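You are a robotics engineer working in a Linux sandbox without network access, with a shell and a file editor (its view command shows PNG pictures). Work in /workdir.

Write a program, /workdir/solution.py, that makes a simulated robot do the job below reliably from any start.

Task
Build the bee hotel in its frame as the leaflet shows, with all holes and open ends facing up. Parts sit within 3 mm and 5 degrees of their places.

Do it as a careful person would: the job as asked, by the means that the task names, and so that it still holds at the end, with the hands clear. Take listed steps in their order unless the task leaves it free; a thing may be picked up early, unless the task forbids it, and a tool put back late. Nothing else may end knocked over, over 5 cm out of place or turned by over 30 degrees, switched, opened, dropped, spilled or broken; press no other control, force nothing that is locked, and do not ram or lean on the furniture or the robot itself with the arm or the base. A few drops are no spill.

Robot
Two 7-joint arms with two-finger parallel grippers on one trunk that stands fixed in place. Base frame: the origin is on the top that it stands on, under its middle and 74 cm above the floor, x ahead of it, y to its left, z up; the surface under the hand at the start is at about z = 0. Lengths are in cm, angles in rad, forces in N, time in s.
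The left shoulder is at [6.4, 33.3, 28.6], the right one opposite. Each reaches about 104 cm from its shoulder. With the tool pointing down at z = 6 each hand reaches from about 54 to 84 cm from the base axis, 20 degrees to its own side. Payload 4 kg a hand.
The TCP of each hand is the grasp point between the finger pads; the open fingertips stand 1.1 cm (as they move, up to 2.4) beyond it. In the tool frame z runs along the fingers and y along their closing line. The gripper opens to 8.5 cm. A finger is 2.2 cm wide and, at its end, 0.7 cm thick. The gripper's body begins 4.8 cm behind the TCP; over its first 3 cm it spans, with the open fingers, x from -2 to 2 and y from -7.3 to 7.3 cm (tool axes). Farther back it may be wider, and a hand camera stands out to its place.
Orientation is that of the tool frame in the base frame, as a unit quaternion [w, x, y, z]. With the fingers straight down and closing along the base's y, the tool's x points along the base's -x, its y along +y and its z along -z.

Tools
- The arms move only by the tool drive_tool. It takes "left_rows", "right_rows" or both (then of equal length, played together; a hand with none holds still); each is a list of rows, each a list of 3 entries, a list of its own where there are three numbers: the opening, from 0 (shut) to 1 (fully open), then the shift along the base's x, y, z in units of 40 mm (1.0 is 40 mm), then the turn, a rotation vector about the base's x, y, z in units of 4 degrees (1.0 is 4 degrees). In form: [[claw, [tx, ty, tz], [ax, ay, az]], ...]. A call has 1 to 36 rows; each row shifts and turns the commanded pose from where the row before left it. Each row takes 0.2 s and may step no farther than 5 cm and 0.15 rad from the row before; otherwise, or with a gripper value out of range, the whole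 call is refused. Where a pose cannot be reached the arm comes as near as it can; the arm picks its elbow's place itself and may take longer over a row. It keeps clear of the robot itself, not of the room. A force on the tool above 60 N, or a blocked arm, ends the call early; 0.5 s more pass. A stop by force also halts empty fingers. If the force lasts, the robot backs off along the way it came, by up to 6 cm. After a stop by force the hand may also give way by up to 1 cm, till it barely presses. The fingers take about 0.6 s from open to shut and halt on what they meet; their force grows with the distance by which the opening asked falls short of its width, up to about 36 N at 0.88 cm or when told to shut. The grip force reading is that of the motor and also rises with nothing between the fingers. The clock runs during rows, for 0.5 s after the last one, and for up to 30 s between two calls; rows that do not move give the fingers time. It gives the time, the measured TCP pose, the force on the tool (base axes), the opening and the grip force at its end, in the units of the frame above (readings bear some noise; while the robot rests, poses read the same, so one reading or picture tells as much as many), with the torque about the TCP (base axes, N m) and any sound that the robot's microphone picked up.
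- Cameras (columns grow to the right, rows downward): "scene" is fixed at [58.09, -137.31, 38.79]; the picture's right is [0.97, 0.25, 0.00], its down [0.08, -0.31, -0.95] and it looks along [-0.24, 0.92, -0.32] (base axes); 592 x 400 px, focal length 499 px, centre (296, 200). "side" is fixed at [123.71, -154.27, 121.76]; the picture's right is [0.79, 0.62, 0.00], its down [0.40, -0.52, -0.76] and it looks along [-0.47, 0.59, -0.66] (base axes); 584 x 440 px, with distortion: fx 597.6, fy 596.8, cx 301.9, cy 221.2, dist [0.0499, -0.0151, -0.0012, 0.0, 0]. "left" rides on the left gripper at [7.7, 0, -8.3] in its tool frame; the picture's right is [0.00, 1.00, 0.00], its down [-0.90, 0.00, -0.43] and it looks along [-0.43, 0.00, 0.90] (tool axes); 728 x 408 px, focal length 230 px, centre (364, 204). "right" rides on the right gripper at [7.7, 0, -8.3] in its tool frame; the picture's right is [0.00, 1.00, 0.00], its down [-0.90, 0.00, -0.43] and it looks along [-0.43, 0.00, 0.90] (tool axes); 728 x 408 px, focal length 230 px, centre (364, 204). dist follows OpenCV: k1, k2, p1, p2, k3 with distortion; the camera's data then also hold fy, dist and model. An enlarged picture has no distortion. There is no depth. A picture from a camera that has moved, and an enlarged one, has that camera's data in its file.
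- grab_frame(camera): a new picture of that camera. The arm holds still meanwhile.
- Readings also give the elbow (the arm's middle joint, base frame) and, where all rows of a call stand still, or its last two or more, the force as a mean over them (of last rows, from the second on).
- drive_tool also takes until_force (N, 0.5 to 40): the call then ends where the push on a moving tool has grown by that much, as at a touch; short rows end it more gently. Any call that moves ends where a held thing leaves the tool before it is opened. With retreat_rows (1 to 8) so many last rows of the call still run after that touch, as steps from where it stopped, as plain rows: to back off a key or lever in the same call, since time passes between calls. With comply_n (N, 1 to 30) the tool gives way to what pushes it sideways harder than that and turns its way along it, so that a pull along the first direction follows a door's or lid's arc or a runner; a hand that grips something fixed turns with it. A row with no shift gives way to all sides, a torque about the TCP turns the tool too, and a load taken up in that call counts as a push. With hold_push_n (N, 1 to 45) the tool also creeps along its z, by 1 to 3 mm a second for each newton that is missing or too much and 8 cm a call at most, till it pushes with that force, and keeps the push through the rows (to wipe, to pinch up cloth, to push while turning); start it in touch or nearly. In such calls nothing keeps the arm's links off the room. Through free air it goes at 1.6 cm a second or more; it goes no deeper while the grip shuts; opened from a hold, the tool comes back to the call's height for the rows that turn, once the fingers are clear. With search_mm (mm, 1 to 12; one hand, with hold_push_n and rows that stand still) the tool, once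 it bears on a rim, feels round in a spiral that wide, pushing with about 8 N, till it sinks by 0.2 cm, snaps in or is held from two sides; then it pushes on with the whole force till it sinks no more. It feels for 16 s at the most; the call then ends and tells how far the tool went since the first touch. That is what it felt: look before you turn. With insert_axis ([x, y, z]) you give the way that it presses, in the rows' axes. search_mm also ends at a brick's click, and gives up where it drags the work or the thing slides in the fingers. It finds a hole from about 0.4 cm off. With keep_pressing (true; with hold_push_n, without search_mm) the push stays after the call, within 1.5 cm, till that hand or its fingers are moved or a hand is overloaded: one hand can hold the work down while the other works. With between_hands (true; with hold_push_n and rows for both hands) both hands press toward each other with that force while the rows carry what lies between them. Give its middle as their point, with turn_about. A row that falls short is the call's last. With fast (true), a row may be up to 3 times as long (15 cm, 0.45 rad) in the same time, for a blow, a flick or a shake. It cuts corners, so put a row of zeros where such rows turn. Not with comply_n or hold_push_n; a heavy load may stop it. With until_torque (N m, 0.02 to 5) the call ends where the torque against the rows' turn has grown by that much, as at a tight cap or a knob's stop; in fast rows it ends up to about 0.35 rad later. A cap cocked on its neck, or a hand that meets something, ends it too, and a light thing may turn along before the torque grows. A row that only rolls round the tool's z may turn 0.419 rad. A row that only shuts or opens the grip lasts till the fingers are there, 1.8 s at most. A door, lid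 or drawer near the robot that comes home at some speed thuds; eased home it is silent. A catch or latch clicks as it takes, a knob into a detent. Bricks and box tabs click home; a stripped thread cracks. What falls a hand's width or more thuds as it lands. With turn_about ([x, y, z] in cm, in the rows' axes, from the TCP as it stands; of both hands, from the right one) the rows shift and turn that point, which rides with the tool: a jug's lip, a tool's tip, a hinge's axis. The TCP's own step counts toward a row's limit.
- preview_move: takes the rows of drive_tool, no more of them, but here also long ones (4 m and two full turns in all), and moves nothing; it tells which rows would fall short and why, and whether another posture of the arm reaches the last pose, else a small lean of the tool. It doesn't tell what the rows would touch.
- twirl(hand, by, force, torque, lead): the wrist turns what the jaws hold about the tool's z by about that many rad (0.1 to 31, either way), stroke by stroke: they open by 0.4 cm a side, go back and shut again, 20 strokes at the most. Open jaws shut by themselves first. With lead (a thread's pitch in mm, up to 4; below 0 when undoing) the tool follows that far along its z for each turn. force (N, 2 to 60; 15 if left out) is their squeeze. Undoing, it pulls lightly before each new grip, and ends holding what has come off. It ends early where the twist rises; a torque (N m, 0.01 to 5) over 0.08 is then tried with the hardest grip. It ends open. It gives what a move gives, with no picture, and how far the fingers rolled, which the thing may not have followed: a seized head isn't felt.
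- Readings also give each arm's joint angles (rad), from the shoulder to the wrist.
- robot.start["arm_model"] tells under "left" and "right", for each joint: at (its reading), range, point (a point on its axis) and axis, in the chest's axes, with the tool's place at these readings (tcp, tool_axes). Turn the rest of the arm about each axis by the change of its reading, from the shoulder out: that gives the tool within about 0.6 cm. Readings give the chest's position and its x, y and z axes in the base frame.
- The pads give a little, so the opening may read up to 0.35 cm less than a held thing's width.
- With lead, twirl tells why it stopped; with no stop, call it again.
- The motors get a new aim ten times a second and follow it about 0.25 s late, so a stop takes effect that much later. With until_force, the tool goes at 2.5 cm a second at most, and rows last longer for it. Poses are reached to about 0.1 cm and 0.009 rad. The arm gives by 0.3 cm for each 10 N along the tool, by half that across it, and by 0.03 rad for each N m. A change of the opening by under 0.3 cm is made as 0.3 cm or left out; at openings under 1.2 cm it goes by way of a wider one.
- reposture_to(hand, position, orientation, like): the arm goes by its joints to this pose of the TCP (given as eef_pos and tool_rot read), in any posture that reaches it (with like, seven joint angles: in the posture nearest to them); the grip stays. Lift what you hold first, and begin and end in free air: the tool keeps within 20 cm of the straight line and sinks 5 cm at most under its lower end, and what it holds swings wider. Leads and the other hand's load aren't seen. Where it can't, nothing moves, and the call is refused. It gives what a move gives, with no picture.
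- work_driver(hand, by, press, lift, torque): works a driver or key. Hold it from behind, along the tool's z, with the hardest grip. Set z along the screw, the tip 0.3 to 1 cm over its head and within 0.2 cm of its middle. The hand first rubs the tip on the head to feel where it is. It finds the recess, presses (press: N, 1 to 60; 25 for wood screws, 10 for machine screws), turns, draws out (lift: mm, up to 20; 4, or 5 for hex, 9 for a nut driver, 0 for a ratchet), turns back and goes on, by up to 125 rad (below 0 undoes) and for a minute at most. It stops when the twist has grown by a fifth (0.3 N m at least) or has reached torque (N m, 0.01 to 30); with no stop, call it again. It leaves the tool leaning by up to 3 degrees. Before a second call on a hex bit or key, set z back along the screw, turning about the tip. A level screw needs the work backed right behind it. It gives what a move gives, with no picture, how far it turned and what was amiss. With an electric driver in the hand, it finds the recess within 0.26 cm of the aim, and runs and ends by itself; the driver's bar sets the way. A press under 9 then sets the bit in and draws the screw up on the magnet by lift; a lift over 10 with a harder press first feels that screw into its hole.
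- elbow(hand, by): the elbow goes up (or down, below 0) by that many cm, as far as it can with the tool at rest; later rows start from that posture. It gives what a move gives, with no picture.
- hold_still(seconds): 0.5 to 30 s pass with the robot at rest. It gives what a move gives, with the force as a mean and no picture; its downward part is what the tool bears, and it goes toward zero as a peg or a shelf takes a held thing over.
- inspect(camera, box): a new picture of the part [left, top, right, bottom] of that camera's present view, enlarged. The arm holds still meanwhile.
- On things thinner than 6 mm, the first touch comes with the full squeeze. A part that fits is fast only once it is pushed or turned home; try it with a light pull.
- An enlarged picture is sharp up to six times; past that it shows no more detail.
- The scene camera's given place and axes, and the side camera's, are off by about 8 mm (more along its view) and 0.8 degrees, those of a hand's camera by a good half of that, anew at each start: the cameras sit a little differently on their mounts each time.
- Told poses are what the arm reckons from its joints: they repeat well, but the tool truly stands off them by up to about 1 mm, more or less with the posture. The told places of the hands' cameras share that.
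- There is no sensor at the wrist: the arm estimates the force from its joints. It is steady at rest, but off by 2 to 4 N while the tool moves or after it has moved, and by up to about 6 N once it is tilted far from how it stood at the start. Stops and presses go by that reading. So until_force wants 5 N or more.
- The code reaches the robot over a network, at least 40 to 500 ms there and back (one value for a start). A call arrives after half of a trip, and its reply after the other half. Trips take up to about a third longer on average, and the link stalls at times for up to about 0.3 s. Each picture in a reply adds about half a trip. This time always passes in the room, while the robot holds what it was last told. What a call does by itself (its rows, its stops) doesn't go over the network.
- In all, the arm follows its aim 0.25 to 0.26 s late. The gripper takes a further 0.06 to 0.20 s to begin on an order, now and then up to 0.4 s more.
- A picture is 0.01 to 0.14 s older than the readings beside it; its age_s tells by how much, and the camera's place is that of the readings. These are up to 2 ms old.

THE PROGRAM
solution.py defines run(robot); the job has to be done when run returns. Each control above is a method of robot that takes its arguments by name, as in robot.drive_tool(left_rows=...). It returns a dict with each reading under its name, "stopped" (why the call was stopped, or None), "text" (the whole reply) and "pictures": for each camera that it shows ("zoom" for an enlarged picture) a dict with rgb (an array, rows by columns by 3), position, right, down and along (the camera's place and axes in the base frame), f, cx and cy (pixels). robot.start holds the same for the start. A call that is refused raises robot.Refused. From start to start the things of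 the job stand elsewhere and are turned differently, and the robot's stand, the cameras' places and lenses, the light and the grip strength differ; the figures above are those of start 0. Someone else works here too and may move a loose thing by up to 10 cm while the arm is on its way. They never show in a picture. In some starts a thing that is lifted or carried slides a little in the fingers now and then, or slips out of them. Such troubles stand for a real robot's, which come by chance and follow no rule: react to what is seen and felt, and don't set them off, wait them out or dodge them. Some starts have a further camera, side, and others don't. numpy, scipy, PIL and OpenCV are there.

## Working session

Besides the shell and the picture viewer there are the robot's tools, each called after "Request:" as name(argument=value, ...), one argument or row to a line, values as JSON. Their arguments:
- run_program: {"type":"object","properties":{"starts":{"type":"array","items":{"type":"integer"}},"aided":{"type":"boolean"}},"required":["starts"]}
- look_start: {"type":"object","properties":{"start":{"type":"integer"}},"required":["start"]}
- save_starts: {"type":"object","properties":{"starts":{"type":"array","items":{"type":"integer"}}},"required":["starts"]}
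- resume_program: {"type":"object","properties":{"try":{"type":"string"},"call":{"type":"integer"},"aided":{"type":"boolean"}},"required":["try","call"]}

Start 0 reads:
t: 0.0
left_eef_pos: [45.09, -9.05, 27.38]
left_tool_rot: [0.0, 0.0, 1.0, 0.0]
left_force: [0.0, 0.0, 0.0]
left_ft_torque: [0.0, 0.0, 0.0]
left_finger_gap: 8.53
left_grip_force: 0.0
left_joint angles: [0.895, 0.668, 0.164, 1.009, -0.101, 1.47, 2.386]
left_elbow: [22.8, 12.91, 61.5]
right_eef_pos: [36.68, -55.05, 34.93]
right_tool_rot: [0.001, 0.0, 1.0, 0.0]
right_force: [0.0, 0.0, 0.0]
right_ft_torque: [0.0, 0.0, 0.0]
right_finger_gap: 8.53
right_grip_force: 0.0
right_joint angles: [-0.267, 0.157, 0.431, 1.56, -0.066, 1.436, -2.44]
right_elbow: [12.49, -35.4, 70.09]
chest position: [-0.01, -0.01, 28.57]
chest axes: [[1.0, 0.0, 0.0], [0.0, 1.0, 0.0], [0.0, 0.0, 1.0]]
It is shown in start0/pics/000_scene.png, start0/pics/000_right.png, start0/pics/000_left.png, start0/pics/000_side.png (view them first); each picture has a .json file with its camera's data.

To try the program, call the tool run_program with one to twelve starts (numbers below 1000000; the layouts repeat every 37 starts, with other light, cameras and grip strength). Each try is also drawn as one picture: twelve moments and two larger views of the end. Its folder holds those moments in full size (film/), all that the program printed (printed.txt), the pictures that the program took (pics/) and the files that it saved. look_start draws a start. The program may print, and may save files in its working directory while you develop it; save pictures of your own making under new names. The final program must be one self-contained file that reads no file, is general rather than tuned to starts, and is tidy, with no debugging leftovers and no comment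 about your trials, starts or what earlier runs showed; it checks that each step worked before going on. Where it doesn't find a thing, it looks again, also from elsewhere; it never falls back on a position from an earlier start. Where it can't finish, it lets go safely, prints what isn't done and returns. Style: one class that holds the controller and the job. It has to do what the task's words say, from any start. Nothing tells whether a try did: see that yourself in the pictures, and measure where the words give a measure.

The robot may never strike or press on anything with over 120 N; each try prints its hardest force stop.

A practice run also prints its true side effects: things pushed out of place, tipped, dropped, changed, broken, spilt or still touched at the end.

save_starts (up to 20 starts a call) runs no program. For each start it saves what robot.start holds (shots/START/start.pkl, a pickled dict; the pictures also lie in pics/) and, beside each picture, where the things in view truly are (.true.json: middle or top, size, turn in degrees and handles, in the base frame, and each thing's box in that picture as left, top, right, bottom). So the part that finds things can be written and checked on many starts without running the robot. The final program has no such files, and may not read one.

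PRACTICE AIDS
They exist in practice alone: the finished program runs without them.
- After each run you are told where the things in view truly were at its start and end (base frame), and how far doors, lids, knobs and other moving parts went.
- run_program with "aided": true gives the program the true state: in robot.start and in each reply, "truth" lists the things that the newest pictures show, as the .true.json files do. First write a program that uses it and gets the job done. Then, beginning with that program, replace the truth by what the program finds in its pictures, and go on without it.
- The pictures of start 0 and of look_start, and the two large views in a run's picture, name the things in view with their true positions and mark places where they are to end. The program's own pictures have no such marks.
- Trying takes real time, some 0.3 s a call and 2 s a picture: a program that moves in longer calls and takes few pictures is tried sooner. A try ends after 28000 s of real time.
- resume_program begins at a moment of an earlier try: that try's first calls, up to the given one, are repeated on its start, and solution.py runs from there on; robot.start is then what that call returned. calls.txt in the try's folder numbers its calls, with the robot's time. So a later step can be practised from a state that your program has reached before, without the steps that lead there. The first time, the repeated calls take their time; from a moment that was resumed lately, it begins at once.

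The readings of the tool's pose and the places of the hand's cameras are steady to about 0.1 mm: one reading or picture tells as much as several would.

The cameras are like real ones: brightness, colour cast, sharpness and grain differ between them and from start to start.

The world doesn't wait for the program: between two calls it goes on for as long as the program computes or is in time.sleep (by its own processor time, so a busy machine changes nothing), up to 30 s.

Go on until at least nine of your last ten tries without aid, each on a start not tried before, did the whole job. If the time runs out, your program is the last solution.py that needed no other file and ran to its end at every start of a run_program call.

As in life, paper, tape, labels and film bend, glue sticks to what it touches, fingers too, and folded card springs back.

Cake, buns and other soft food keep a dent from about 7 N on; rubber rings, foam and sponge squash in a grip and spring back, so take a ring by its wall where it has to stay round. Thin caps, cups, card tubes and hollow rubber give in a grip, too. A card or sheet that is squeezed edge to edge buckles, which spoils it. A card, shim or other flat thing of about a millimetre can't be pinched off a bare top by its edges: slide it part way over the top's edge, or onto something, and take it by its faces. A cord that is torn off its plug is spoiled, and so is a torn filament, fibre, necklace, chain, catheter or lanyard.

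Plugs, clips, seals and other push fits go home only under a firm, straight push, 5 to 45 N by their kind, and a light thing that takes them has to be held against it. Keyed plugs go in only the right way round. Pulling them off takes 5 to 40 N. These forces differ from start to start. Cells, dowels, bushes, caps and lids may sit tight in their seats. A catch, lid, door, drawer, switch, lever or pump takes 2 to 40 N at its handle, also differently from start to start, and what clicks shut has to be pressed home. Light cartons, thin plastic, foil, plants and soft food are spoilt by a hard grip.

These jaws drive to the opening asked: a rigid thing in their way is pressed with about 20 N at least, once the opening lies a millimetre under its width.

```bash
cd /workdir; ls -laR . | head -50; for f in start0/pics/*.json; do echo $f; cat $f; echo; done; nproc; python3 -c "import cv2, scipy, numpy; print(cv2.__version__, scipy.__version__, numpy.__version__)"
```

```text
.:
total 16
drwxr-xr-x  4 agent agent 4096 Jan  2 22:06 .
drwxr-xr-x 22 root  root  4096 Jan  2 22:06 ..
drwxr-xr-x  2 agent agent 4096 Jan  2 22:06 pics
drwxr-xr-x  3 agent agent 4096 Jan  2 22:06 start0

./pics:
total 8
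drwxr-xr-x 2 agent agent 4096 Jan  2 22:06 .
drwxr-xr-x 4 agent agent 4096 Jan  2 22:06 ..

./start0:
total 12
drwxr-xr-x 3 agent agent 4096 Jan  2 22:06 .
drwxr-xr-x 4 agent agent 4096 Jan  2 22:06 ..
drwxr-xr-x 2 agent agent 4096 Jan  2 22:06 pics

./start0/pics:
total 1740
drwxr-xr-x 2 agent agent   4096 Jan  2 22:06 .
drwxr-xr-x 3 agent agent   4096 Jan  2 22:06 ..
-rw-r--r-- 1 agent agent    192 Jan  1  1970 000_left.json
-rw-r--r-- 1 agent agent 425951 Jan  1  1970 000_left.png
-rw-r--r-- 1 agent agent    192 Jan  1  1970 000_right.json
-rw-r--r-- 1 agent agent 453996 Jan  1  1970 000_right.png
-rw-r--r-- 1 agent agent    196 Jan  1  1970 000_scene.json
-rw-r--r-- 1 agent agent 426856 Jan  1  1970 000_scene.png
-rw-r--r-- 1 agent agent    274 Jan  1  1970 000_side.json
-rw-r--r-- 1 agent agent 444808 Jan  1  1970 000_side.png
start0/pics/000_left.json
{"position": [37.49, -9.12, 35.62], "right": [-0.0002, 1.0, -0.0013], "down": [0.9022, 0.0007, 0.4314], "along": [0.4314, -0.001, -0.9022], "f": 229.8, "cx": 364.0, "cy": 204.0, "age_s": 0.03}
start0/pics/000_right.json
{"position": [28.89, -55.12, 43.27], "right": [0.0005, 1.0, -0.0016], "down": [0.902, 0.0002, 0.4317], "along": [0.4317, -0.0016, -0.902], "f": 229.8, "cx": 364.0, "cy": 204.0, "age_s": 0.028}
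start0/pics/000_scene.json
{"position": [58.09, -137.31, 38.79], "right": [0.9676, 0.2524, 0.0], "down": [0.0819, -0.3141, -0.9458], "along": [-0.2387, 0.9152, -0.3246], "f": 499.1, "cx": 296.0, "cy": 200.0, "age_s": 0.043}
start0/pics/000_side.json
{"position": [123.71, -154.27, 121.76], "right": [0.7875, 0.6163, 0.0], "down": [0.4041, -0.5163, -0.7551], "along": [-0.4653, 0.5946, -0.6557], "f": 597.6, "cx": 301.9, "cy": 221.2, "fy": 596.8, "dist": [0.0499, -0.0151, -0.0012, 0.0, 0], "model": "radial", "age_s": 0.032}
2
4.12.0 1.16.1 2.3.5
```

View /workdir/start0/pics/000_scene.png

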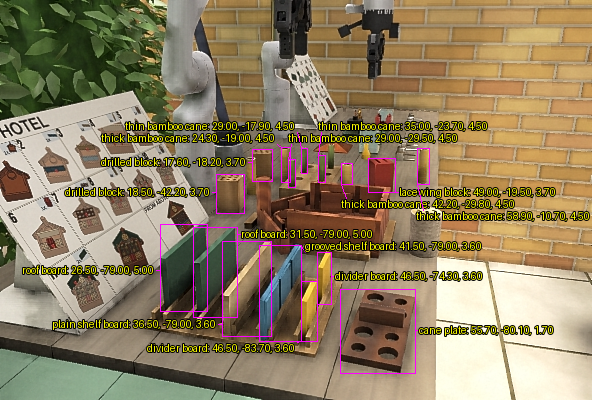

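View /workdir/start0/pics/000_right.png

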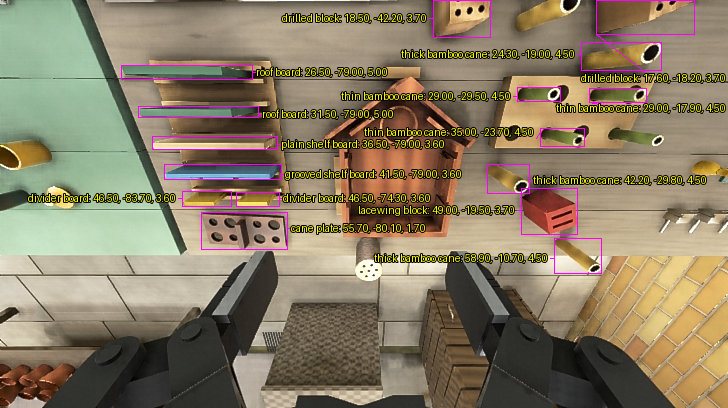

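View /workdir/start0/pics/000_left.png

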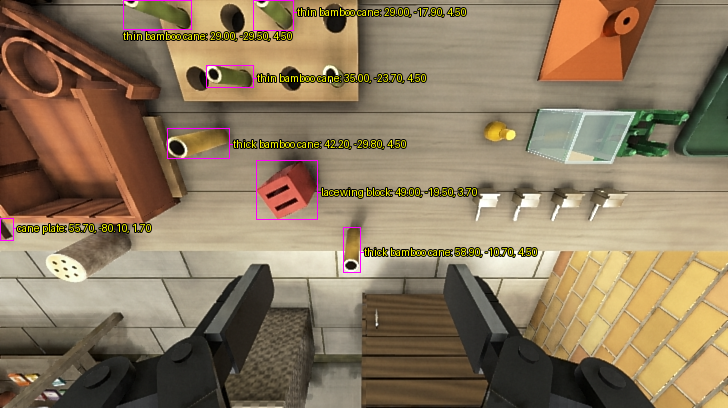

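View /workdir/start0/pics/000_side.png

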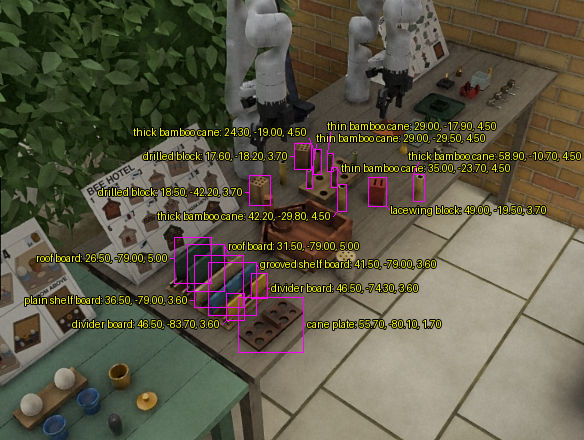

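Request:
save_starts(
  starts=[0,1,2,3,4,5,6,7,8,9,10,11,12,13,14,15,16,17,18,19],
)

```text
shots/0: start.pkl, pics/000_scene.true.json, pics/000_right.true.json, pics/000_left.true.json, pics/000_side.true.json
shots/1: start.pkl, pics/000_scene.true.json, pics/000_right.true.json, pics/000_left.true.json, pics/000_side.true.json
shots/2: start.pkl, pics/000_scene.true.json, pics/000_right.true.json, pics/000_left.true.json, pics/000_side.true.json
shots/3: start.pkl, pics/000_scene.true.json, pics/000_right.true.json, pics/000_left.true.json, pics/000_side.true.json
shots/4: start.pkl, pics/000_scene.true.json, pics/000_right.true.json, pics/000_left.true.json, pics/000_side.true.json
shots/5: start.pkl, pics/000_scene.true.json, pics/000_right.true.json, pics/000_left.true.json, pics/000_side.true.json
shots/6: start.pkl, pics/000_scene.true.json, pics/000_right.true.json, pics/000_left.true.json, pics/000_side.true.json
shots/7: start.pkl, pics/000_scene.true.json, pics/000_right.true.json, pics/000_left.true.json, pics/000_side.true.json
shots/8: start.pkl, pics/000_scene.true.json, pics/000_right.true.json, pics/000_left.true.json, pics/000_side.true.json
shots/9: start.pkl, pics/000_scene.true.json, pics/000_right.true.json, pics/000_left.true.json, pics/000_side.true.json
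shots/10: start.pkl, pics/000_scene.true.json, pics/000_right.true.json, pics/000_left.true.json, pics/000_side.true.json
shots/11: start.pkl, pics/000_scene.true.json, pics/000_right.true.json, pics/000_left.true.json, pics/000_side.true.json
shots/12: start.pkl, pics/000_scene.true.json, pics/000_right.true.json, pics/000_left.true.json, pics/000_side.true.json
shots/13: start.pkl, pics/000_scene.true.json, pics/000_right.true.json, pics/000_left.true.json, pics/000_side.true.json
shots/14: start.pkl, pics/000_scene.true.json, pics/000_right.true.json, pics/000_left.true.json, pics/000_side.true.json
shots/15: start.pkl, pics/000_scene.true.json, pics/000_right.true.json, pics/000_left.true.json, pics/000_side.true.json
shots/16: start.pkl, pics/000_scene.true.json, pics/000_right.true.json, pics/000_left.true.json, pics/000_side.true.json
shots/17: start.pkl, pics/000_scene.true.json, pics/000_right.true.json, pics/000_left.true.json, pics/000_side.true.json
shots/18: start.pkl, pics/000_scene.true.json, pics/000_right.true.json, pics/000_left.true.json, pics/000_side.true.json
shots/19: start.pkl, pics/000_scene.true.json, pics/000_right.true.json, pics/000_left.true.json, pics/000_side.true.json
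```

Request:
look_start(
  start=1,
)

```text
t: 0.0
left_eef_pos: [45.57, -6.38, 36.33]
left_tool_rot: [0.0, -0.001, 1.0, -0.001]
left_force: [0.0, 0.0, 0.0]
left_ft_torque: [0.0, 0.0, 0.0]
left_finger_gap: 8.5
left_grip_force: 0.1
left_joint angles: [0.609, 0.665, -0.452, 0.784, 0.276, 1.737, 2.215]
left_elbow: [27.42, 18.8, 61.9]
right_eef_pos: [17.37, -66.01, 33.49]
right_tool_rot: [0.0, 0.0, 1.0, 0.0]
right_force: [0.0, 0.0, 0.0]
right_ft_torque: [0.0, 0.0, 0.0]
right_finger_gap: 8.5
right_grip_force: 0.0
right_joint angles: [-0.803, 0.094, 0.494, 1.681, -0.045, 1.381, -1.838]
right_elbow: [8.51, -36.51, 70.4]
chest position: [0.02, -0.01, 28.56]
chest axes: [[1.0, 0.0004, 0.0], [-0.0004, 1.0, 0.0], [0.0, 0.0, 1.0]]
pictures: runs/002_start1/pics/000_scene.png, runs/002_start1/pics/000_right.png, runs/002_start1/pics/000_left.png, runs/002_start1/pics/000_side.png
```

```bash
cd /workdir; ls; ls shots/0 shots/0/pics; for f in shots/0/pics/*.true.json; do echo $f; cat $f; echo; done | head -c 14000; python3 -c "
import pickle
s=pickle.load(open('shots/0/start.pkl','rb'))
for k,v in s.items():
    if k=='pictures': print({c:{a:(b if a!='rgb' else b.shape) for a,b in p.items()} for c,p in v.items()})
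    else: print(k,v)
"
```

```text
pics
runs
shots
start0
shots/0:
pics
start.pkl

shots/0/pics:
000_left.json
000_left.png
000_left.true.json
000_right.json
000_right.png
000_right.true.json
000_scene.json
000_scene.png
000_scene.true.json
000_side.json
000_side.png
000_side.true.json
shots/0/pics/000_left.true.json
{"time_s": 0.0, "things": [{"name": "grooved shelf board", "centre": [41.5, -79.0, 3.6], "size": [17.4, 1.0, 6.0], "yaw": 90.0, "tilt": 0, "foot_top_z": [0.6, 6.6]}, {"name": "plain shelf board", "centre": [36.5, -79.0, 3.6], "size": [17.4, 1.0, 6.0], "yaw": 90.0, "tilt": 0, "foot_top_z": [0.6, 6.6]}, {"name": "divider board", "centre": [46.5, -83.7, 3.6], "size": [5.4, 0.8, 6.0], "yaw": 90.0, "tilt": 0, "foot_top_z": [0.6, 6.6]}, {"name": "drilled block", "centre": [17.6, -18.2, 3.7], "size": [4.9, 4.8, 7.4], "yaw": 24.0, "tilt": 0, "foot_top_z": [0.0, 7.4]}, {"name": "roof board", "centre": [31.5, -79.0, 5.0], "size": [12.5, 1.0, 8.8], "yaw": 90.0, "tilt": 0, "foot_top_z": [0.6, 9.4]}, {"name": "divider board", "centre": [46.5, -74.3, 3.6], "size": [5.4, 0.8, 6.0], "yaw": 90.0, "tilt": 0, "foot_top_z": [0.6, 6.6]}, {"name": "drilled block", "centre": [18.5, -42.2, 3.7], "size": [4.9, 4.8, 7.4], "yaw": -82.0, "tilt": 0, "foot_top_z": [0.0, 7.4]}, {"name": "roof board", "centre": [26.5, -79.0, 5.0], "size": [12.5, 1.0, 8.8], "yaw": 90.0, "tilt": 0, "foot_top_z": [0.6, 9.4]}, {"name": "lacewing block", "centre": [49.0, -19.5, 3.7], "size": [4.9, 4.8, 7.4], "yaw": -154.0, "tilt": 0, "foot_top_z": [0.0, 7.4], "box": [256, 160, 317, 219]}, {"name": "cane plate", "centre": [55.7, -80.1, 1.7], "size": [16.6, 7.4, 3.4], "yaw": 87.0, "tilt": 0, "foot_top_z": [0.0, 3.4], "box": [0, 218, 13, 240]}, {"name": "thick bamboo cane", "centre": [42.2, -29.8, 4.5], "size": [2.4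, 2.4, 8.9], "yaw": -79.0, "tilt": 0, "foot_top_z": [0.0, 8.9], "box": [167, 128, 229, 158]}, {"name": "thin bamboo cane", "centre": [29.0, -29.5, 4.5], "size": [1.7, 1.7, 8.9], "yaw": 90.0, "tilt": 0, "foot_top_z": [0.0, 8.9], "box": [123, 0, 191, 29]}, {"name": "thin bamboo cane", "centre": [35.0, -23.7, 4.5], "size": [1.7, 1.7, 8.9], "yaw": 90.0, "tilt": 0, "foot_top_z": [0.0, 8.9], "box": [206, 65, 253, 87]}, {"name": "thick bamboo cane", "centre": [24.3, -19.0, 4.5], "size": [2.4, 2.4, 8.9], "yaw": -38.0, "tilt": 0, "foot_top_z": [0.0, 8.9]}, {"name": "thick bamboo cane", "centre": [58.9, -10.7, 4.5], "size": [2.4, 2.4, 8.9], "yaw": 53.0, "tilt": 0, "foot_top_z": [0.0, 8.9], "box": [343, 227, 360, 272]}, {"name": "thin bamboo cane", "centre": [29.0, -17.9, 4.5], "size": [1.7, 1.7, 8.9], "yaw": 90.0, "tilt": 0, "foot_top_z": [0.0, 8.9], "box": [253, 0, 293, 30]}]}
shots/0/pics/000_right.true.json
{"time_s": 0.0, "things": [{"name": "grooved shelf board", "centre": [41.5, -79.0, 3.6], "size": [17.4, 1.0, 6.0], "yaw": 90.0, "tilt": 0, "foot_top_z": [0.6, 6.6], "box": [164, 164, 281, 179]}, {"name": "plain shelf board", "centre": [36.5, -79.0, 3.6], "size": [17.4, 1.0, 6.0], "yaw": 90.0, "tilt": 0, "foot_top_z": [0.6, 6.6], "box": [152, 136, 277, 149]}, {"name": "divider board", "centre": [46.5, -83.7, 3.6], "size": [5.4, 0.8, 6.0], "yaw": 90.0, "tilt": 0, "foot_top_z": [0.6, 6.6], "box": [182, 191, 231, 206]}, {"name": "drilled block", "centre": [17.6, -18.2, 3.7], "size": [4.9, 4.8, 7.4], "yaw": 24.0, "tilt": 0, "foot_top_z": [0.0, 7.4], "box": [596, 0, 694, 34]}, {"name": "roof board", "centre": [31.5, -79.0, 5.0], "size": [12.5, 1.0, 8.8], "yaw": 90.0, "tilt": 0, "foot_top_z": [0.6, 9.4], "box": [138, 106, 258, 117]}, {"name": "divider board", "centre": [46.5, -74.3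, 3.6], "size": [5.4, 0.8, 6.0], "yaw": 90.0, "tilt": 0, "foot_top_z": [0.6, 6.6], "box": [236, 192, 279, 206]}, {"name": "drilled block", "centre": [18.5, -42.2, 3.7], "size": [4.9, 4.8, 7.4], "yaw": -82.0, "tilt": 0, "foot_top_z": [0.0, 7.4], "box": [433, 0, 490, 37]}, {"name": "roof board", "centre": [26.5, -79.0, 5.0], "size": [12.5, 1.0, 8.8], "yaw": 90.0, "tilt": 0, "foot_top_z": [0.6, 9.4], "box": [121, 65, 252, 79]}, {"name": "lacewing block", "centre": [49.0, -19.5, 3.7], "size": [4.9, 4.8, 7.4], "yaw": -154.0, "tilt": 0, "foot_top_z": [0.0, 7.4], "box": [521, 188, 577, 234]}, {"name": "cane plate", "centre": [55.7, -80.1, 1.7], "size": [16.6, 7.4, 3.4], "yaw": 87.0, "tilt": 0, "foot_top_z": [0.0, 3.4], "box": [201, 212, 287, 249]}, {"name": "thick bamboo cane", "centre": [42.2, -29.8, 4.5], "size": [2.4, 2.4, 8.9], "yaw": -79.0, "tilt": 0, "foot_top_z": [0.0, 8.9], "box": [487, 164, 529, 193]}, {"name": "thin bamboo cane", "centre": [29.0, -29.5, 4.5], "size": [1.7, 1.7, 8.9], "yaw": 90.0, "tilt": 0, "foot_top_z": [0.0, 8.9], "box": [517, 87, 560, 101]}, {"name": "thin bamboo cane", "centre": [35.0, -23.7, 4.5], "size": [1.7, 1.7, 8.9], "yaw": 90.0, "tilt": 0, "foot_top_z": [0.0, 8.9], "box": [540, 128, 584, 146]}, {"name": "thick bamboo cane", "centre": [24.3, -19.0, 4.5], "size": [2.4, 2.4, 8.9], "yaw": -38.0, "tilt": 0, "foot_top_z": [0.0, 8.9], "box": [581, 42, 661, 70]}, {"name": "thick bamboo cane", "centre": [58.9, -10.7, 4.5], "size": [2.4, 2.4, 8.9], "yaw": 53.0, "tilt": 0, "foot_top_z": [0.0, 8.9], "box": [554, 238, 601, 273]}, {"name": "thin bamboo cane", "centre": [29.0, -17.9, 4.5], "size": [1.7, 1.7, 8.9], "yaw": 90.0, "tilt": 0, "foot_top_z": [0.0, 8.9], "box": [589, 88, 646, 102]}]}
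shots/0/pics/000_scene.true.json
{"time_s": 0.0, "things": [{"name": "grooved shelf board", "centre": [41.5, -79.0, 3.6], "size": [17.4, 1.0, 6.0], "yaw": 90.0, "tilt": 0, "foot_top_z": [0.6, 6.6], "box": [259, 245, 301, 341]}, {"name": "plain shelf board", "centre": [36.5, -79.0, 3.6], "size": [17.4, 1.0, 6.0], "yaw": 90.0, "tilt": 0, "foot_top_z": [0.6, 6.6], "box": [222, 241, 271, 336]}, {"name": "divider board", "centre": [46.5, -83.7, 3.6], "size": [5.4, 0.8, 6.0], "yaw": 90.0, "tilt": 0, "foot_top_z": [0.6, 6.6], "box": [301, 281, 317, 341]}, {"name": "drilled block", "centre": [17.6, -18.2, 3.7], "size": [4.9, 4.8, 7.4], "yaw": 24.0, "tilt": 0, "foot_top_z": [0.0, 7.4], "box": [252, 149, 272, 181]}, {"name": "roof board", "centre": [31.5, -79.0, 5.0], "size": [12.5, 1.0, 8.8], "yaw": 90.0, "tilt": 0, "foot_top_z": [0.6, 9.4], "box": [193, 227, 237, 317]}, {"name": "divider board", "centre": [46.5, -74.3, 3.6], "size": [5.4, 0.8, 6.0], "yaw": 90.0, "tilt": 0, "foot_top_z": [0.6, 6.6], "box": [317, 252, 331, 304]}, {"name": "drilled block", "centre": [18.5, -42.2, 3.7], "size": [4.9, 4.8, 7.4], "yaw": -82.0, "tilt": 0, "foot_top_z": [0.0, 7.4], "box": [216, 174, 244, 213]}, {"name": "roof board", "centre": [26.5, -79.0, 5.0], "size": [12.5, 1.0, 8.8], "yaw": 90.0, "tilt": 0, "foot_top_z": [0.6, 9.4], "box": [160, 224, 207, 311]}, {"name": "lacewing block", "centre": [49.0, -19.5, 3.7], "size": [4.9, 4.8, 7.4], "yaw": -154.0, "tilt": 0, "foot_top_z": [0.0, 7.4], "box": [368, 158, 395, 192]}, {"name": "cane plate", "centre": [55.7, -80.1, 1.7], "size": [16.6, 7.4, 3.4], "yaw": 87.0, "tilt": 0, "foot_top_z": [0.0, 3.4], "box": [340, 289, 415, 373]}, {"name": "thick bamboo cane", "centre": [42.2, -29.8, 4.5], "size": [2.4, 2.4, 8.9], "yaw": -79.0, "tilt": 0, "foot_top_z":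 [0.0, 8.9], "box": [341, 163, 352, 184]}, {"name": "thin bamboo cane", "centre": [29.0, -29.5, 4.5], "size": [1.7, 1.7, 8.9], "yaw": 90.0, "tilt": 0, "foot_top_z": [0.0, 8.9], "box": [288, 159, 295, 187]}, {"name": "thin bamboo cane", "centre": [35.0, -23.7, 4.5], "size": [1.7, 1.7, 8.9], "yaw": 90.0, "tilt": 0, "foot_top_z": [0.0, 8.9], "box": [318, 155, 325, 182]}, {"name": "thick bamboo cane", "centre": [24.3, -19.0, 4.5], "size": [2.4, 2.4, 8.9], "yaw": -38.0, "tilt": 0, "foot_top_z": [0.0, 8.9], "box": [281, 147, 290, 182]}, {"name": "thick bamboo cane", "centre": [58.9, -10.7, 4.5], "size": [2.4, 2.4, 8.9], "yaw": 53.0, "tilt": 0, "foot_top_z": [0.0, 8.9], "box": [417, 148, 429, 184]}, {"name": "thin bamboo cane", "centre": [29.0, -17.9, 4.5], "size": [1.7, 1.7, 8.9], "yaw": 90.0, "tilt": 0, "foot_top_z": [0.0, 8.9], "box": [301, 148, 307, 173]}]}
shots/0/pics/000_side.true.json
{"time_s": 0.0, "things": [{"name": "grooved shelf board", "centre": [41.5, -79.0, 3.6], "size": [17.4, 1.0, 6.0], "yaw": 90.0, "tilt": 0, "foot_top_z": [0.6, 6.6], "box": [208, 262, 256, 315]}, {"name": "plain shelf board", "centre": [36.5, -79.0, 3.6], "size": [17.4, 1.0, 6.0], "yaw": 90.0, "tilt": 0, "foot_top_z": [0.6, 6.6], "box": [194, 255, 243, 307]}, {"name": "divider board", "centre": [46.5, -83.7, 3.6], "size": [5.4, 0.8, 6.0], "yaw": 90.0, "tilt": 0, "foot_top_z": [0.6, 6.6], "box": [226, 293, 244, 320]}, {"name": "drilled block", "centre": [17.6, -18.2, 3.7], "size": [4.9, 4.8, 7.4], "yaw": 24.0, "tilt": 0, "foot_top_z": [0.0, 7.4], "box": [294, 143, 311, 169]}, {"name": "roof board", "centre": [31.5, -79.0, 5.0], "size": [12.5, 1.0, 8.8], "yaw": 90.0, "tilt": 0, "foot_top_z": [0.6, 9.4], "box": [187, 244, 224, 291]}, {"name": "divider board", "centre": [46.5, -74.3, 3.6], "size":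 [5.4, 0.8, 6.0], "yaw": 90.0, "tilt": 0, "foot_top_z": [0.6, 6.6], "box": [251, 273, 267, 298]}, {"name": "drilled block", "centre": [18.5, -42.2, 3.7], "size": [4.9, 4.8, 7.4], "yaw": -82.0, "tilt": 0, "foot_top_z": [0.0, 7.4], "box": [249, 175, 270, 205]}, {"name": "roof board", "centre": [26.5, -79.0, 5.0], "size": [12.5, 1.0, 8.8], "yaw": 90.0, "tilt": 0, "foot_top_z": [0.6, 9.4], "box": [174, 237, 211, 283]}, {"name": "lacewing block", "centre": [49.0, -19.5, 3.7], "size": [4.9, 4.8, 7.4], "yaw": -154.0, "tilt": 0, "foot_top_z": [0.0, 7.4], "box": [368, 177, 386, 206]}, {"name": "cane plate", "centre": [55.7, -80.1, 1.7], "size": [16.6, 7.4, 3.4], "yaw": 87.0, "tilt": 0, "foot_top_z": [0.0, 3.4], "box": [238, 297, 303, 352]}, {"name": "thick bamboo cane", "centre": [42.2, -29.8, 4.5], "size": [2.4, 2.4, 8.9], "yaw": -79.0, "tilt": 0, "foot_top_z": [0.0, 8.9], "box": [337, 184, 346, 211]}, {"name": "thin bamboo cane", "centre": [29.0, -29.5, 4.5], "size": [1.7, 1.7, 8.9], "yaw": 90.0, "tilt": 0, "foot_top_z": [0.0, 8.9], "box": [306, 169, 312, 188]}, {"name": "thin bamboo cane", "centre": [35.0, -23.7, 4.5], "size": [1.7, 1.7, 8.9], "yaw": 90.0, "tilt": 0, "foot_top_z": [0.0, 8.9], "box": [331, 167, 337, 187]}, {"name": "thick bamboo cane", "centre": [24.3, -19.0, 4.5], "size": [2.4, 2.4, 8.9], "yaw": -38.0, "tilt": 0, "foot_top_z": [0.0, 8.9], "box": [313, 149, 321, 174]}, {"name": "thick bamboo cane", "centre": [58.9, -10.7, 4.5], "size": [2.4, 2.4, 8.9], "yaw": 53.0, "tilt": 0, "foot_top_z": [0.0, 8.9], "box": [413, 174, 424, 201]}, {"name": "thin bamboo cane", "centre": [29.0, -17.9, 4.5], "size": [1.7, 1.7, 8.9], "yaw": 90.0, "tilt": 0, "foot_top_z": [0.0, 8.9], "box": [327, 153, 333, 171]}]}
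stopped None
text t: 0.0
left_eef_pos: [45.09, -9.05, 27.38]
left_tool_rot: [0.0, 0.0, 1.0, 0.0]
left_force: [0.0, 0.0, 0.0]
left_ft_torque: [0.0, 0.0, 0.0]
left_finger_gap: 8.53
left_grip_force: 0.0
left_joint angles: [0.895, 0.668, 0.164, 1.009, -0.101, 1.47, 2.386]
left_elbow: [22.8, 12.91, 61.5]
right_eef_pos: [36.68, -55.05, 34.93]
right_tool_rot: [0.001, 0.0, 1.0, 0.0]
right_force: [0.0, 0.0, 0.0]
right_ft_torque: [0.0, 0.0, 0.0]
right_finger_gap: 8.53
right_grip_force: 0.0
right_joint angles: [-0.267, 0.157, 0.431, 1.56, -0.066, 1.436, -2.44]
right_elbow: [12.49, -35.4, 70.09]
chest position: [-0.01, -0.01, 28.57]
chest axes: [[1.0, 0.0, 0.0], [0.0, 1.0, 0.0], [0.0, 0.0, 1.0]]
t 0.0
left_eef_pos [45.09, -9.05, 27.38]
left_tool_rot [0.0, 0.0, 1.0, 0.0]
left_force [0.0, 0.0, 0.0]
left_ft_torque [0.0, 0.0, 0.0]
left_finger_gap 8.53
left_grip_force 0.0
left_joint angles [0.895, 0.668, 0.164, 1.009, -0.101, 1.47, 2.386]
left_elbow [22.8, 12.91, 61.5]
right_eef_pos [36.68, -55.05, 34.93]
right_tool_rot [0.001, 0.0, 1.0, 0.0]
right_force [0.0, 0.0, 0.0]
right_ft_torque [0.0, 0.0, 0.0]
right_finger_gap 8.53
right_grip_force 0.0
right_joint angles [-0.267, 0.157, 0.431, 1.56, -0.066, 1.436, -2.44]
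right_elbow [12.49, -35.4, 70.09]
chest position [-0.01, -0.01, 28.57]
chest axes [[1.0, 0.0, 0.0], [0.0, 1.0, 0.0], [0.0, 0.0, 1.0]]
{'scene': {'position': array([  58.09, -137.31,   38.79]), 'right': array([0.9676, 0.2524, 0.    ]), 'down': array([ 0.0819, -0.3141, -0.9458]), 'along': array([-0.2387,  0.9152, -0.3246]), 'f': 499.1, 'cx': 296.0, 'cy': 200.0, 'age_s': 0.043, 'rgb': (400, 592, 3)}, 'right': {'position': array([ 28.89, -55.12,  43.27]), 'right': array([ 5.0e-04,  1.0e+00, -1.6e-03]), 'down': array([9.020e-01, 2.000e-04, 4.317e-01]), 'along': array([ 0.4317, -0.0016, -0.902 ]), 'f': 229.8, 'cx': 364.0, 'cy': 204.0, 'age_s': 0.028, 'rgb': (408, 728, 3)}, 'left': {'position': array([37.49, -9.12, 35.62]), 'right': array([-2.0e-04,  1.0e+00, -1.3e-03]), 'down': array([9.022e-01, 7.000e-04, 4.314e-01]), 'along': array([ 0.4314, -0.001 , -0.9022]), 'f': 229.8, 'cx': 364.0, 'cy': 204.0, 'age_s': 0.03, 'rgb': (408, 728, 3)}, 'side': {'position': array([ 123.71, -154.27,  121.76]), 'right': array([0.7875, 0.6163, 0.    ]), 'down': array([ 0.4041, -0.5163, -0.7551]), 'along': array([-0.4653,  0.5946, -0.6557]), 'f': 597.6, 'cx': 301.9, 'cy': 221.2, 'fy': 596.8, 'dist': array([ 0.0499, -0.0151, -0.0012,  0.    ,  0.    ]), 'model': 'radial', 'age_s': 0.032, 'rgb': (440, 584, 3)}}
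arm_model {'left': {'at': [0.89518, 0.66881, 0.16319, 1.00932, -0.10175, 1.46992, 2.38517], 'range': [[-3.05433, 3.05433], [-2.19911, 2.19911], [-3.05433, 3.05433], [0.03491, 2.53073], [-3.05433, 3.05433], [-2.04204, 2.04204], [-3.05433, 3.05433]], 'point': [[6.0, 33.0, -12.83], [6.42, 33.34, 0.0], [15.07, 23.56, 16.51], [22.79, 12.92, 32.95], [37.43, -1.77, 30.8], [45.09, -9.02, 29.74], [45.08, -9.04, 12.99]], 'axis': [[0.0, 0.0, -1.0], [0.7804, 0.6253, 0.0], [0.3877, -0.4839, 0.7846], [0.6902, 0.7165, 0.1008], [0.7236, -0.6829, -0.1001], [0.6864, 0.7273, -0.0003], [0.0002, -0.0007, -1.0]], 'slides': [False, False, False, False, False, False, False], 'tcp': [45.08, -9.05, -1.21], 'tool_axes': [[-1.0, 0.0001, -0.0002], [0.0001, 1.0, -0.0007], [0.0002, -0.0007, -1.0]]}, 'right': {'at': [-0.26738, 0.15725, 0.43162, 1.56085, -0.06615, 1.43676, -2.43927], 'range': [[-3.05433, 3.05433], [-2.19911, 2.19911], [-3.05433, 3.05433], [0.03491, 2.53073], [-3.05433, 3.05433], [-2.04204, 2.04204], [-3.05433, 3.05433]], 'point': [[6.0, -33.0, -12.83], [5.86, -33.52, 0.0], [8.87, -35.0, 20.78], [12.45, -35.39, 41.52], [28.62, -48.25, 38.72], [36.64, -55.03, 37.31], [36.67, -55.03, 20.57]], 'axis': [[0.0, 0.0, 1.0], [0.2642, 0.9645, 0.0], [-0.1511, 0.0414, -0.9877], [0.6385, 0.7668, -0.0655], [-0.7561, 0.6409, 0.1324], [0.6466, 0.7629, 0.0], [-0.0009, 0.0008, 1.0]], 'slides': [False, False, False, False, False, False, False], 'tcp': [36.68, -55.04, 6.36], 'tool_axes': [[-1.0, 0.0007, -0.0009], [0.0007, 1.0, -0.0008], [0.0009, -0.0008, -1.0]]}}
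```

View /workdir/runs/002_start1/pics/000_right.png

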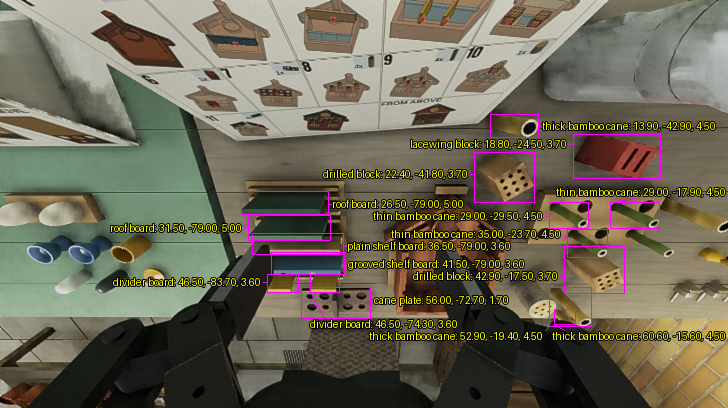

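View /workdir/runs/002_start1/pics/000_scene.png

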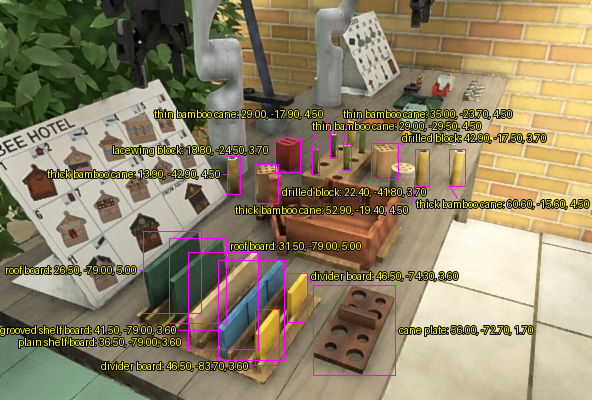

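```bash
cd /workdir; mkdir -p dev; cat > dev/mont.py <<'EOF'
import sys, cv2, numpy as np
def mont(files, out, cols=3, scale=1.0, label=True):
    ims=[]
    for f in files:
        im=cv2.imread(f) if isinstance(f,str) else f
        if im is None: im=np.zeros((100,100,3),np.uint8)
        im=cv2.resize(im,None,fx=scale,fy=scale,interpolation=cv2.INTER_AREA if scale<1 else cv2.INTER_CUBIC)
        if label and isinstance(f,str): cv2.putText(im,f[-34:],(3,12),0,0.4,(0,255,255),1)
        ims.append(im)
    h=max(i.shape[0] for i in ims); w=max(i.shape[1] for i in ims)
    rows=(len(ims)+cols-1)//cols
    M=np.zeros((rows*h,cols*w,3),np.uint8)
    for k,i in enumerate(ims):
        M[(k//cols)*h:(k//cols)*h+i.shape[0],(k%cols)*w:(k%cols)*w+i.shape[1]]=i
    cv2.imwrite(out,M)
if __name__=='__main__':
    mont(sys.argv[4:],sys.argv[1],int(sys.argv[2]),float(sys.argv[3]))
EOF
python3 dev/mont.py dev/m1.png 3 1 shots/{2,3,4,5,6,7,8,9,10}/pics/000_scene.png
cat > solution.py <<'EOF'
import numpy as np
def run(robot):
    for box in ([0,80,240,320],[0,90,120,210],[80,85,200,205],[0,190,120,310],[100,160,220,280],[230,160,410,280]):
        r=robot.inspect(camera="scene",box=box)
        print(r["text"])
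        print({k:(v if k!='rgb' else v.shape) for k,v in r["pictures"]["zoom"].items()})
    r=robot.inspect(camera="right",box=[300,60,500,260])
    print({k:(v if k!='rgb' else v.shape) for k,v in r["pictures"]["zoom"].items()})
    r=robot.inspect(camera="right",box=[100,40,320,260])
    r=robot.inspect(camera="right",box=[480,20,700,240])
    r=robot.grab_frame(camera="right")
    print(r)
EOF
```

```text
(no output)
```

Request:
run_program(
  starts=[0],
)

```text
start 0: the program ran to its end; ended at 5 s after 10 calls; force stops 0; side effects: none; picture: runs/003_start0/film.png
truly, at the start (base frame, cm): grooved shelf board middle [41.5, -79.0, 3.6], turned 90.0 degrees; plain shelf board middle [36.5, -79.0, 3.6], turned 90.0 degrees; divider board middle [46.5, -83.7, 3.6], turned 90.0 degrees; drilled block middle [17.6, -18.2, 3.7], turned 24.0 degrees; roof board middle [31.5, -79.0, 5.0], turned 90.0 degrees; divider board middle [46.5, -74.3, 3.6], turned 90.0 degrees; drilled block middle [18.5, -42.2, 3.7], turned -82.0 degrees; roof board middle [26.5, -79.0, 5.0], turned 90.0 degrees; lacewing block middle [49.0, -19.5, 3.7], turned -154.0 degrees; cane plate middle [55.7, -80.1, 1.7], turned 87.0 degrees; thick bamboo cane middle [42.2, -29.8, 4.5], turned -79.0 degrees; thin bamboo cane middle [29.0, -29.5, 4.5], turned 90.0 degrees; thin bamboo cane middle [35.0, -23.7, 4.5], turned 90.0 degrees; thick bamboo cane middle [24.3, -19.0, 4.5], turned -38.0 degrees; thick bamboo cane middle [58.9, -10.7, 4.5], turned 53.0 degrees; thin bamboo cane middle [29.0, -17.9, 4.5], turned 90.0 degrees
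truly, at the end (base frame, cm): grooved shelf board middle [41.5, -79.0, 3.6], turned 90.0 degrees; plain shelf board middle [36.5, -79.0, 3.6], turned 90.0 degrees; divider board middle [46.5, -83.7, 3.6], turned 90.0 degrees; drilled block middle [17.6, -18.2, 3.7], turned 24.0 degrees; roof board middle [31.5, -79.0, 5.0], turned 90.0 degrees; divider board middle [46.5, -74.3, 3.6], turned 90.0 degrees; drilled block middle [18.5, -42.2, 3.7], turned -82.0 degrees; roof board middle [26.5, -79.0, 5.0], turned 90.0 degrees; lacewing block middle [49.0, -19.5, 3.7], turned -154.0 degrees; cane plate middle [55.7, -80.1, 1.7], turned 87.0 degrees; thick bamboo cane middle [42.2, -29.8, 4.5], turned -79.0 degrees; thin bamboo cane middle [29.0, -29.5, 4.5], turned 90.0 degrees; thin bamboo cane middle [35.0, -23.7, 4.5], turned 90.0 degrees; thick bamboo cane middle [24.3, -19.0, 4.5], turned -38.0 degrees; thick bamboo cane middle [58.9, -10.7, 4.5], turned 53.0 degrees; thin bamboo cane middle [29.0, -17.9, 4.5], turned 90.0 degrees
y of its own
{'position': array([  58.09, -137.31,   38.79]), 'right': array([0.9676, 0.2524, 0.    ]), 'down': array([ 0.0819, -0.3141, -0.9458]), 'along': array([-0.2387,  0.9152, -0.3246]), 'f': 1663.7, 'cx': 986.7, 'cy': 33.3, 'age_s': 0.023, 'rgb': (400, 592, 3)}
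3.33 times; it has an f, cx and cy of its own
{'position': array([  58.09, -137.31,   38.79]), 'right': array([0.9676, 0.2524, 0.    ]), 'down': array([ 0.0819, -0.3141, -0.9458]), 'along': array([-0.2387,  0.9152, -0.3246]), 'f': 1663.7, 'cx': 749.3, 'cy': 133.3, 'age_s': 0.028, 'rgb': (400, 592, 3)}
3.29 times; it has an f, cx and cy of its own
{'position': array([  58.09, -137.31,   38.79]), 'right': array([0.9676, 0.2524, 0.    ]), 'down': array([ 0.0819, -0.3141, -0.9458]), 'along': array([-0.2387,  0.9152, -0.3246]), 'f': 1641.5, 'cx': 217.1, 'cy': 134.2, 'age_s': 0.019, 'rgb': (400, 592, 3)}
{'position': array([ 28.9 , -55.12,  43.26]), 'right': array([ 5.0e-04,  1.0e+00, -1.6e-03]), 'down': array([9.020e-01, 2.000e-04, 4.317e-01]), 'along': array([ 0.4317, -0.0016, -0.902 ]), 'f': 468.8, 'cx': 290.6, 'cy': 293.8, 'age_s': 0.042, 'rgb': (408, 728, 3)}
{'stopped': None, 'text': 'taken', 'taken': '', 'pictures': {'right': {'position': array([ 28.89, -55.12,  43.27]), 'right': array([ 5.0e-04,  1.0e+00, -1.6e-03]), 'down': array([9.020e-01, 2.000e-04, 4.317e-01]), 'along': array([ 0.4317, -0.0016, -0.902 ]), 'f': 229.8, 'cx': 364.0, 'cy': 204.0, 'age_s': 0.032, 'rgb': array([[[202, 200, 191],
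        [147, 146, 136],
        [214, 213, 204],
        ...,
        [136, 126, 104],
        [138, 127, 105],
        [136, 124, 103]],

       [[201, 199, 188],
        [190, 188, 178],
        [212, 211, 201],
        ...,
        [138, 126, 105],
        [138, 126, 105],
        [137, 125, 104]],

       [[202, 202, 190],
        [191, 191, 180],
        [207, 207, 197],
        ...,
        [138, 127, 106],
        [139, 127, 105],
        [141, 129, 107]],

       ...,

       [[ 41,  14,   0],
        [ 50,  24,   4],
        [ 55,  26,   7],
        ...,
        [189, 145,  79],
        [190, 146,  80],
        [191, 147,  81]],

       [[ 84,  65,  44],
        [ 75,  56,  35],
        [ 71,  50,  29],
        ...,
        [188, 144,  79],
        [188, 144,  78],
        [188, 144,  79]],

       [[ 79,  62,  37],
        [ 70,  53,  31],
        [ 66,  49,  28],
        ...,
        [188, 143,  79],
        [187, 143,  78],
        [187, 144,  78]]], shape=(408, 728, 3), dtype=uint8)}}}
```

View /workdir/dev/m1.png

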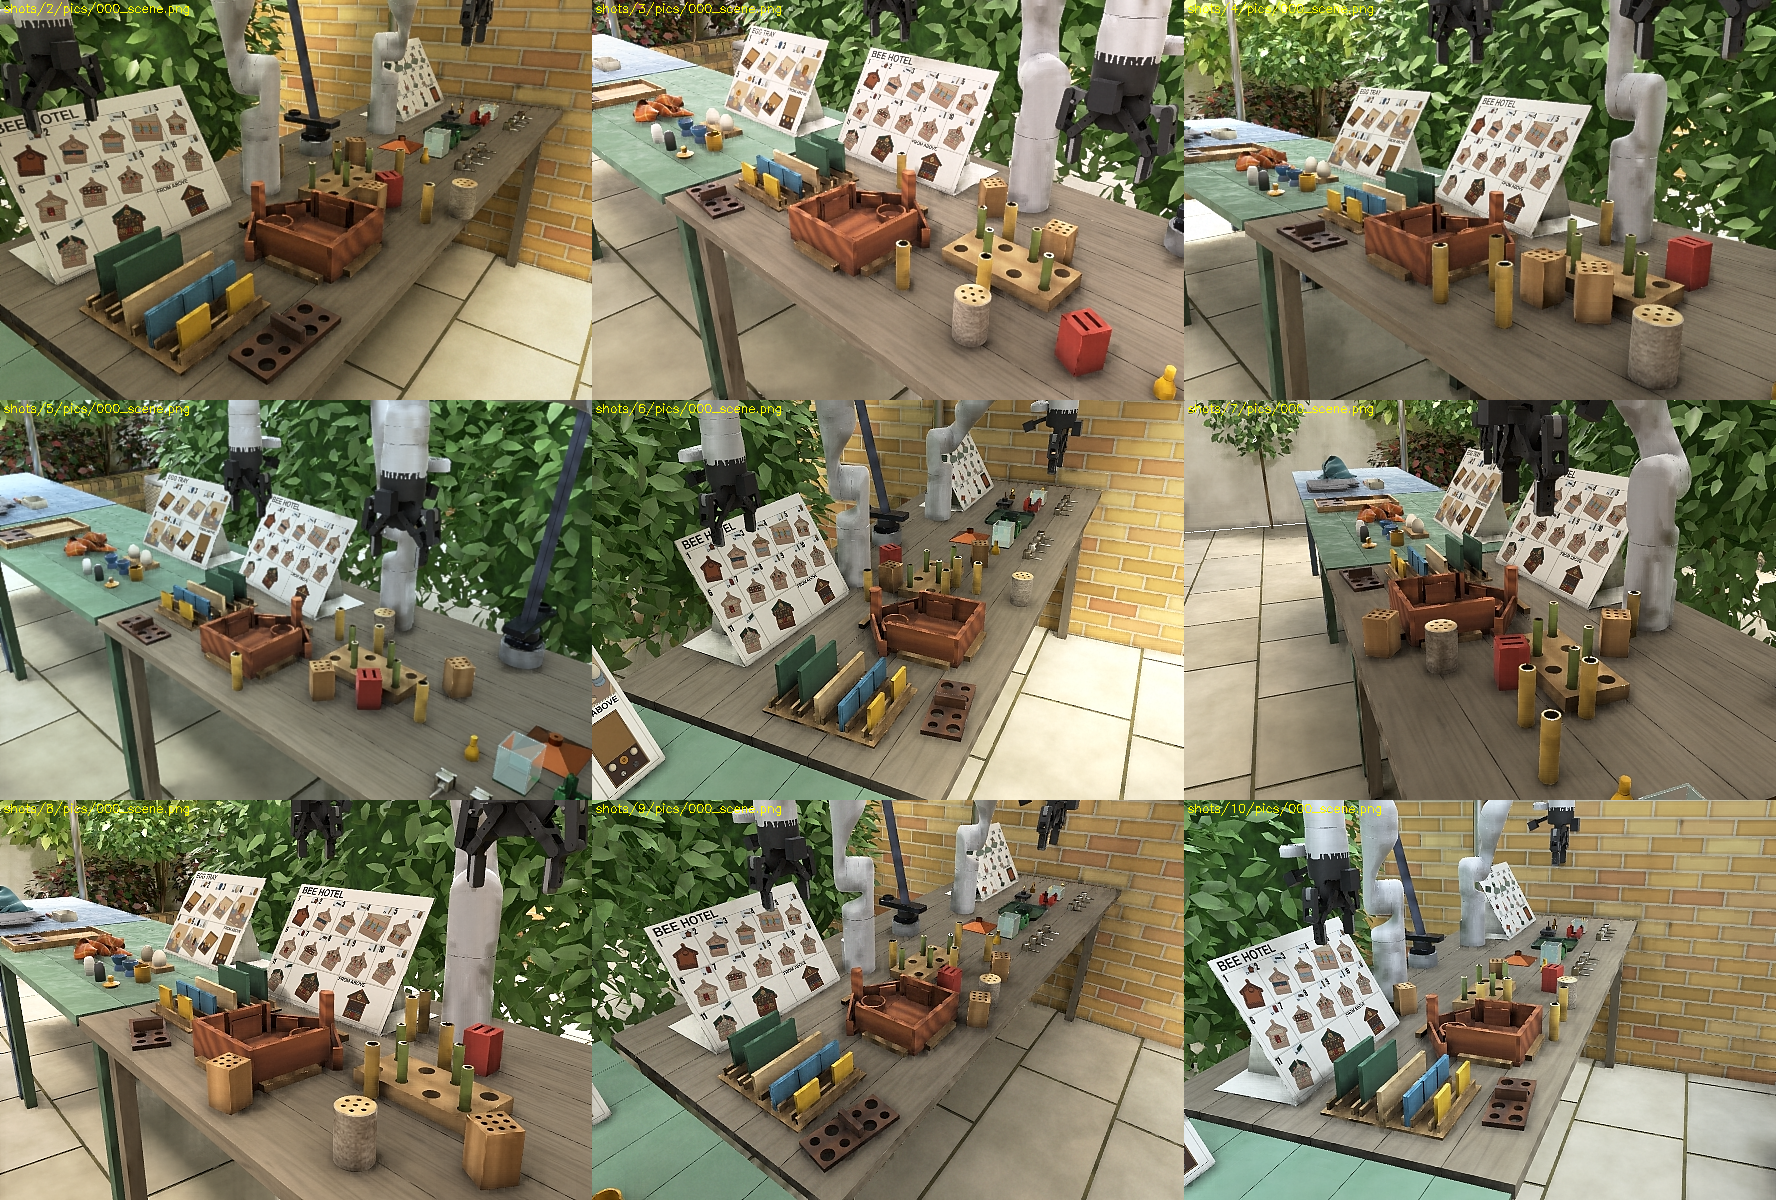

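```bash
cd /workdir; ls -R runs/003_start0; cat runs/003_start0/calls.txt; python3 dev/mont.py dev/m1.png 3 1 runs/003_start0/pics/*zoom*.png
```

```text
runs/003_start0:
calls.txt
film
film.png
pics
printed.txt
solution.py

runs/003_start0/film:
00_0s.png
01_0s.png
02_0s.png
03_0s.png
04_0s.png
05_0s.png
06_5s.png
07_5s.png
08_5s.png
09_5s.png
10_5s.png
11_5s.png

runs/003_start0/pics:
000_left.json
000_left.png
000_right.json
000_right.png
000_scene.json
000_scene.png
000_side.json
000_side.png
001_zoom.json
001_zoom.png
002_zoom.json
002_zoom.png
003_zoom.json
003_zoom.png
004_zoom.json
004_zoom.png
005_zoom.json
005_zoom.png
006_zoom.json
006_zoom.png
007_zoom.json
007_zoom.png
008_zoom.json
008_zoom.png
009_zoom.json
009_zoom.png
010_right.json
010_right.png
1 0.2 s inspect
2 0.7 s inspect
3 1.1 s inspect
4 1.6 s inspect
5 2.1 s inspect
6 2.6 s inspect
7 3.0 s inspect
8 3.5 s inspect
9 4.0 s inspect
10 4.5 s grab_frame
```

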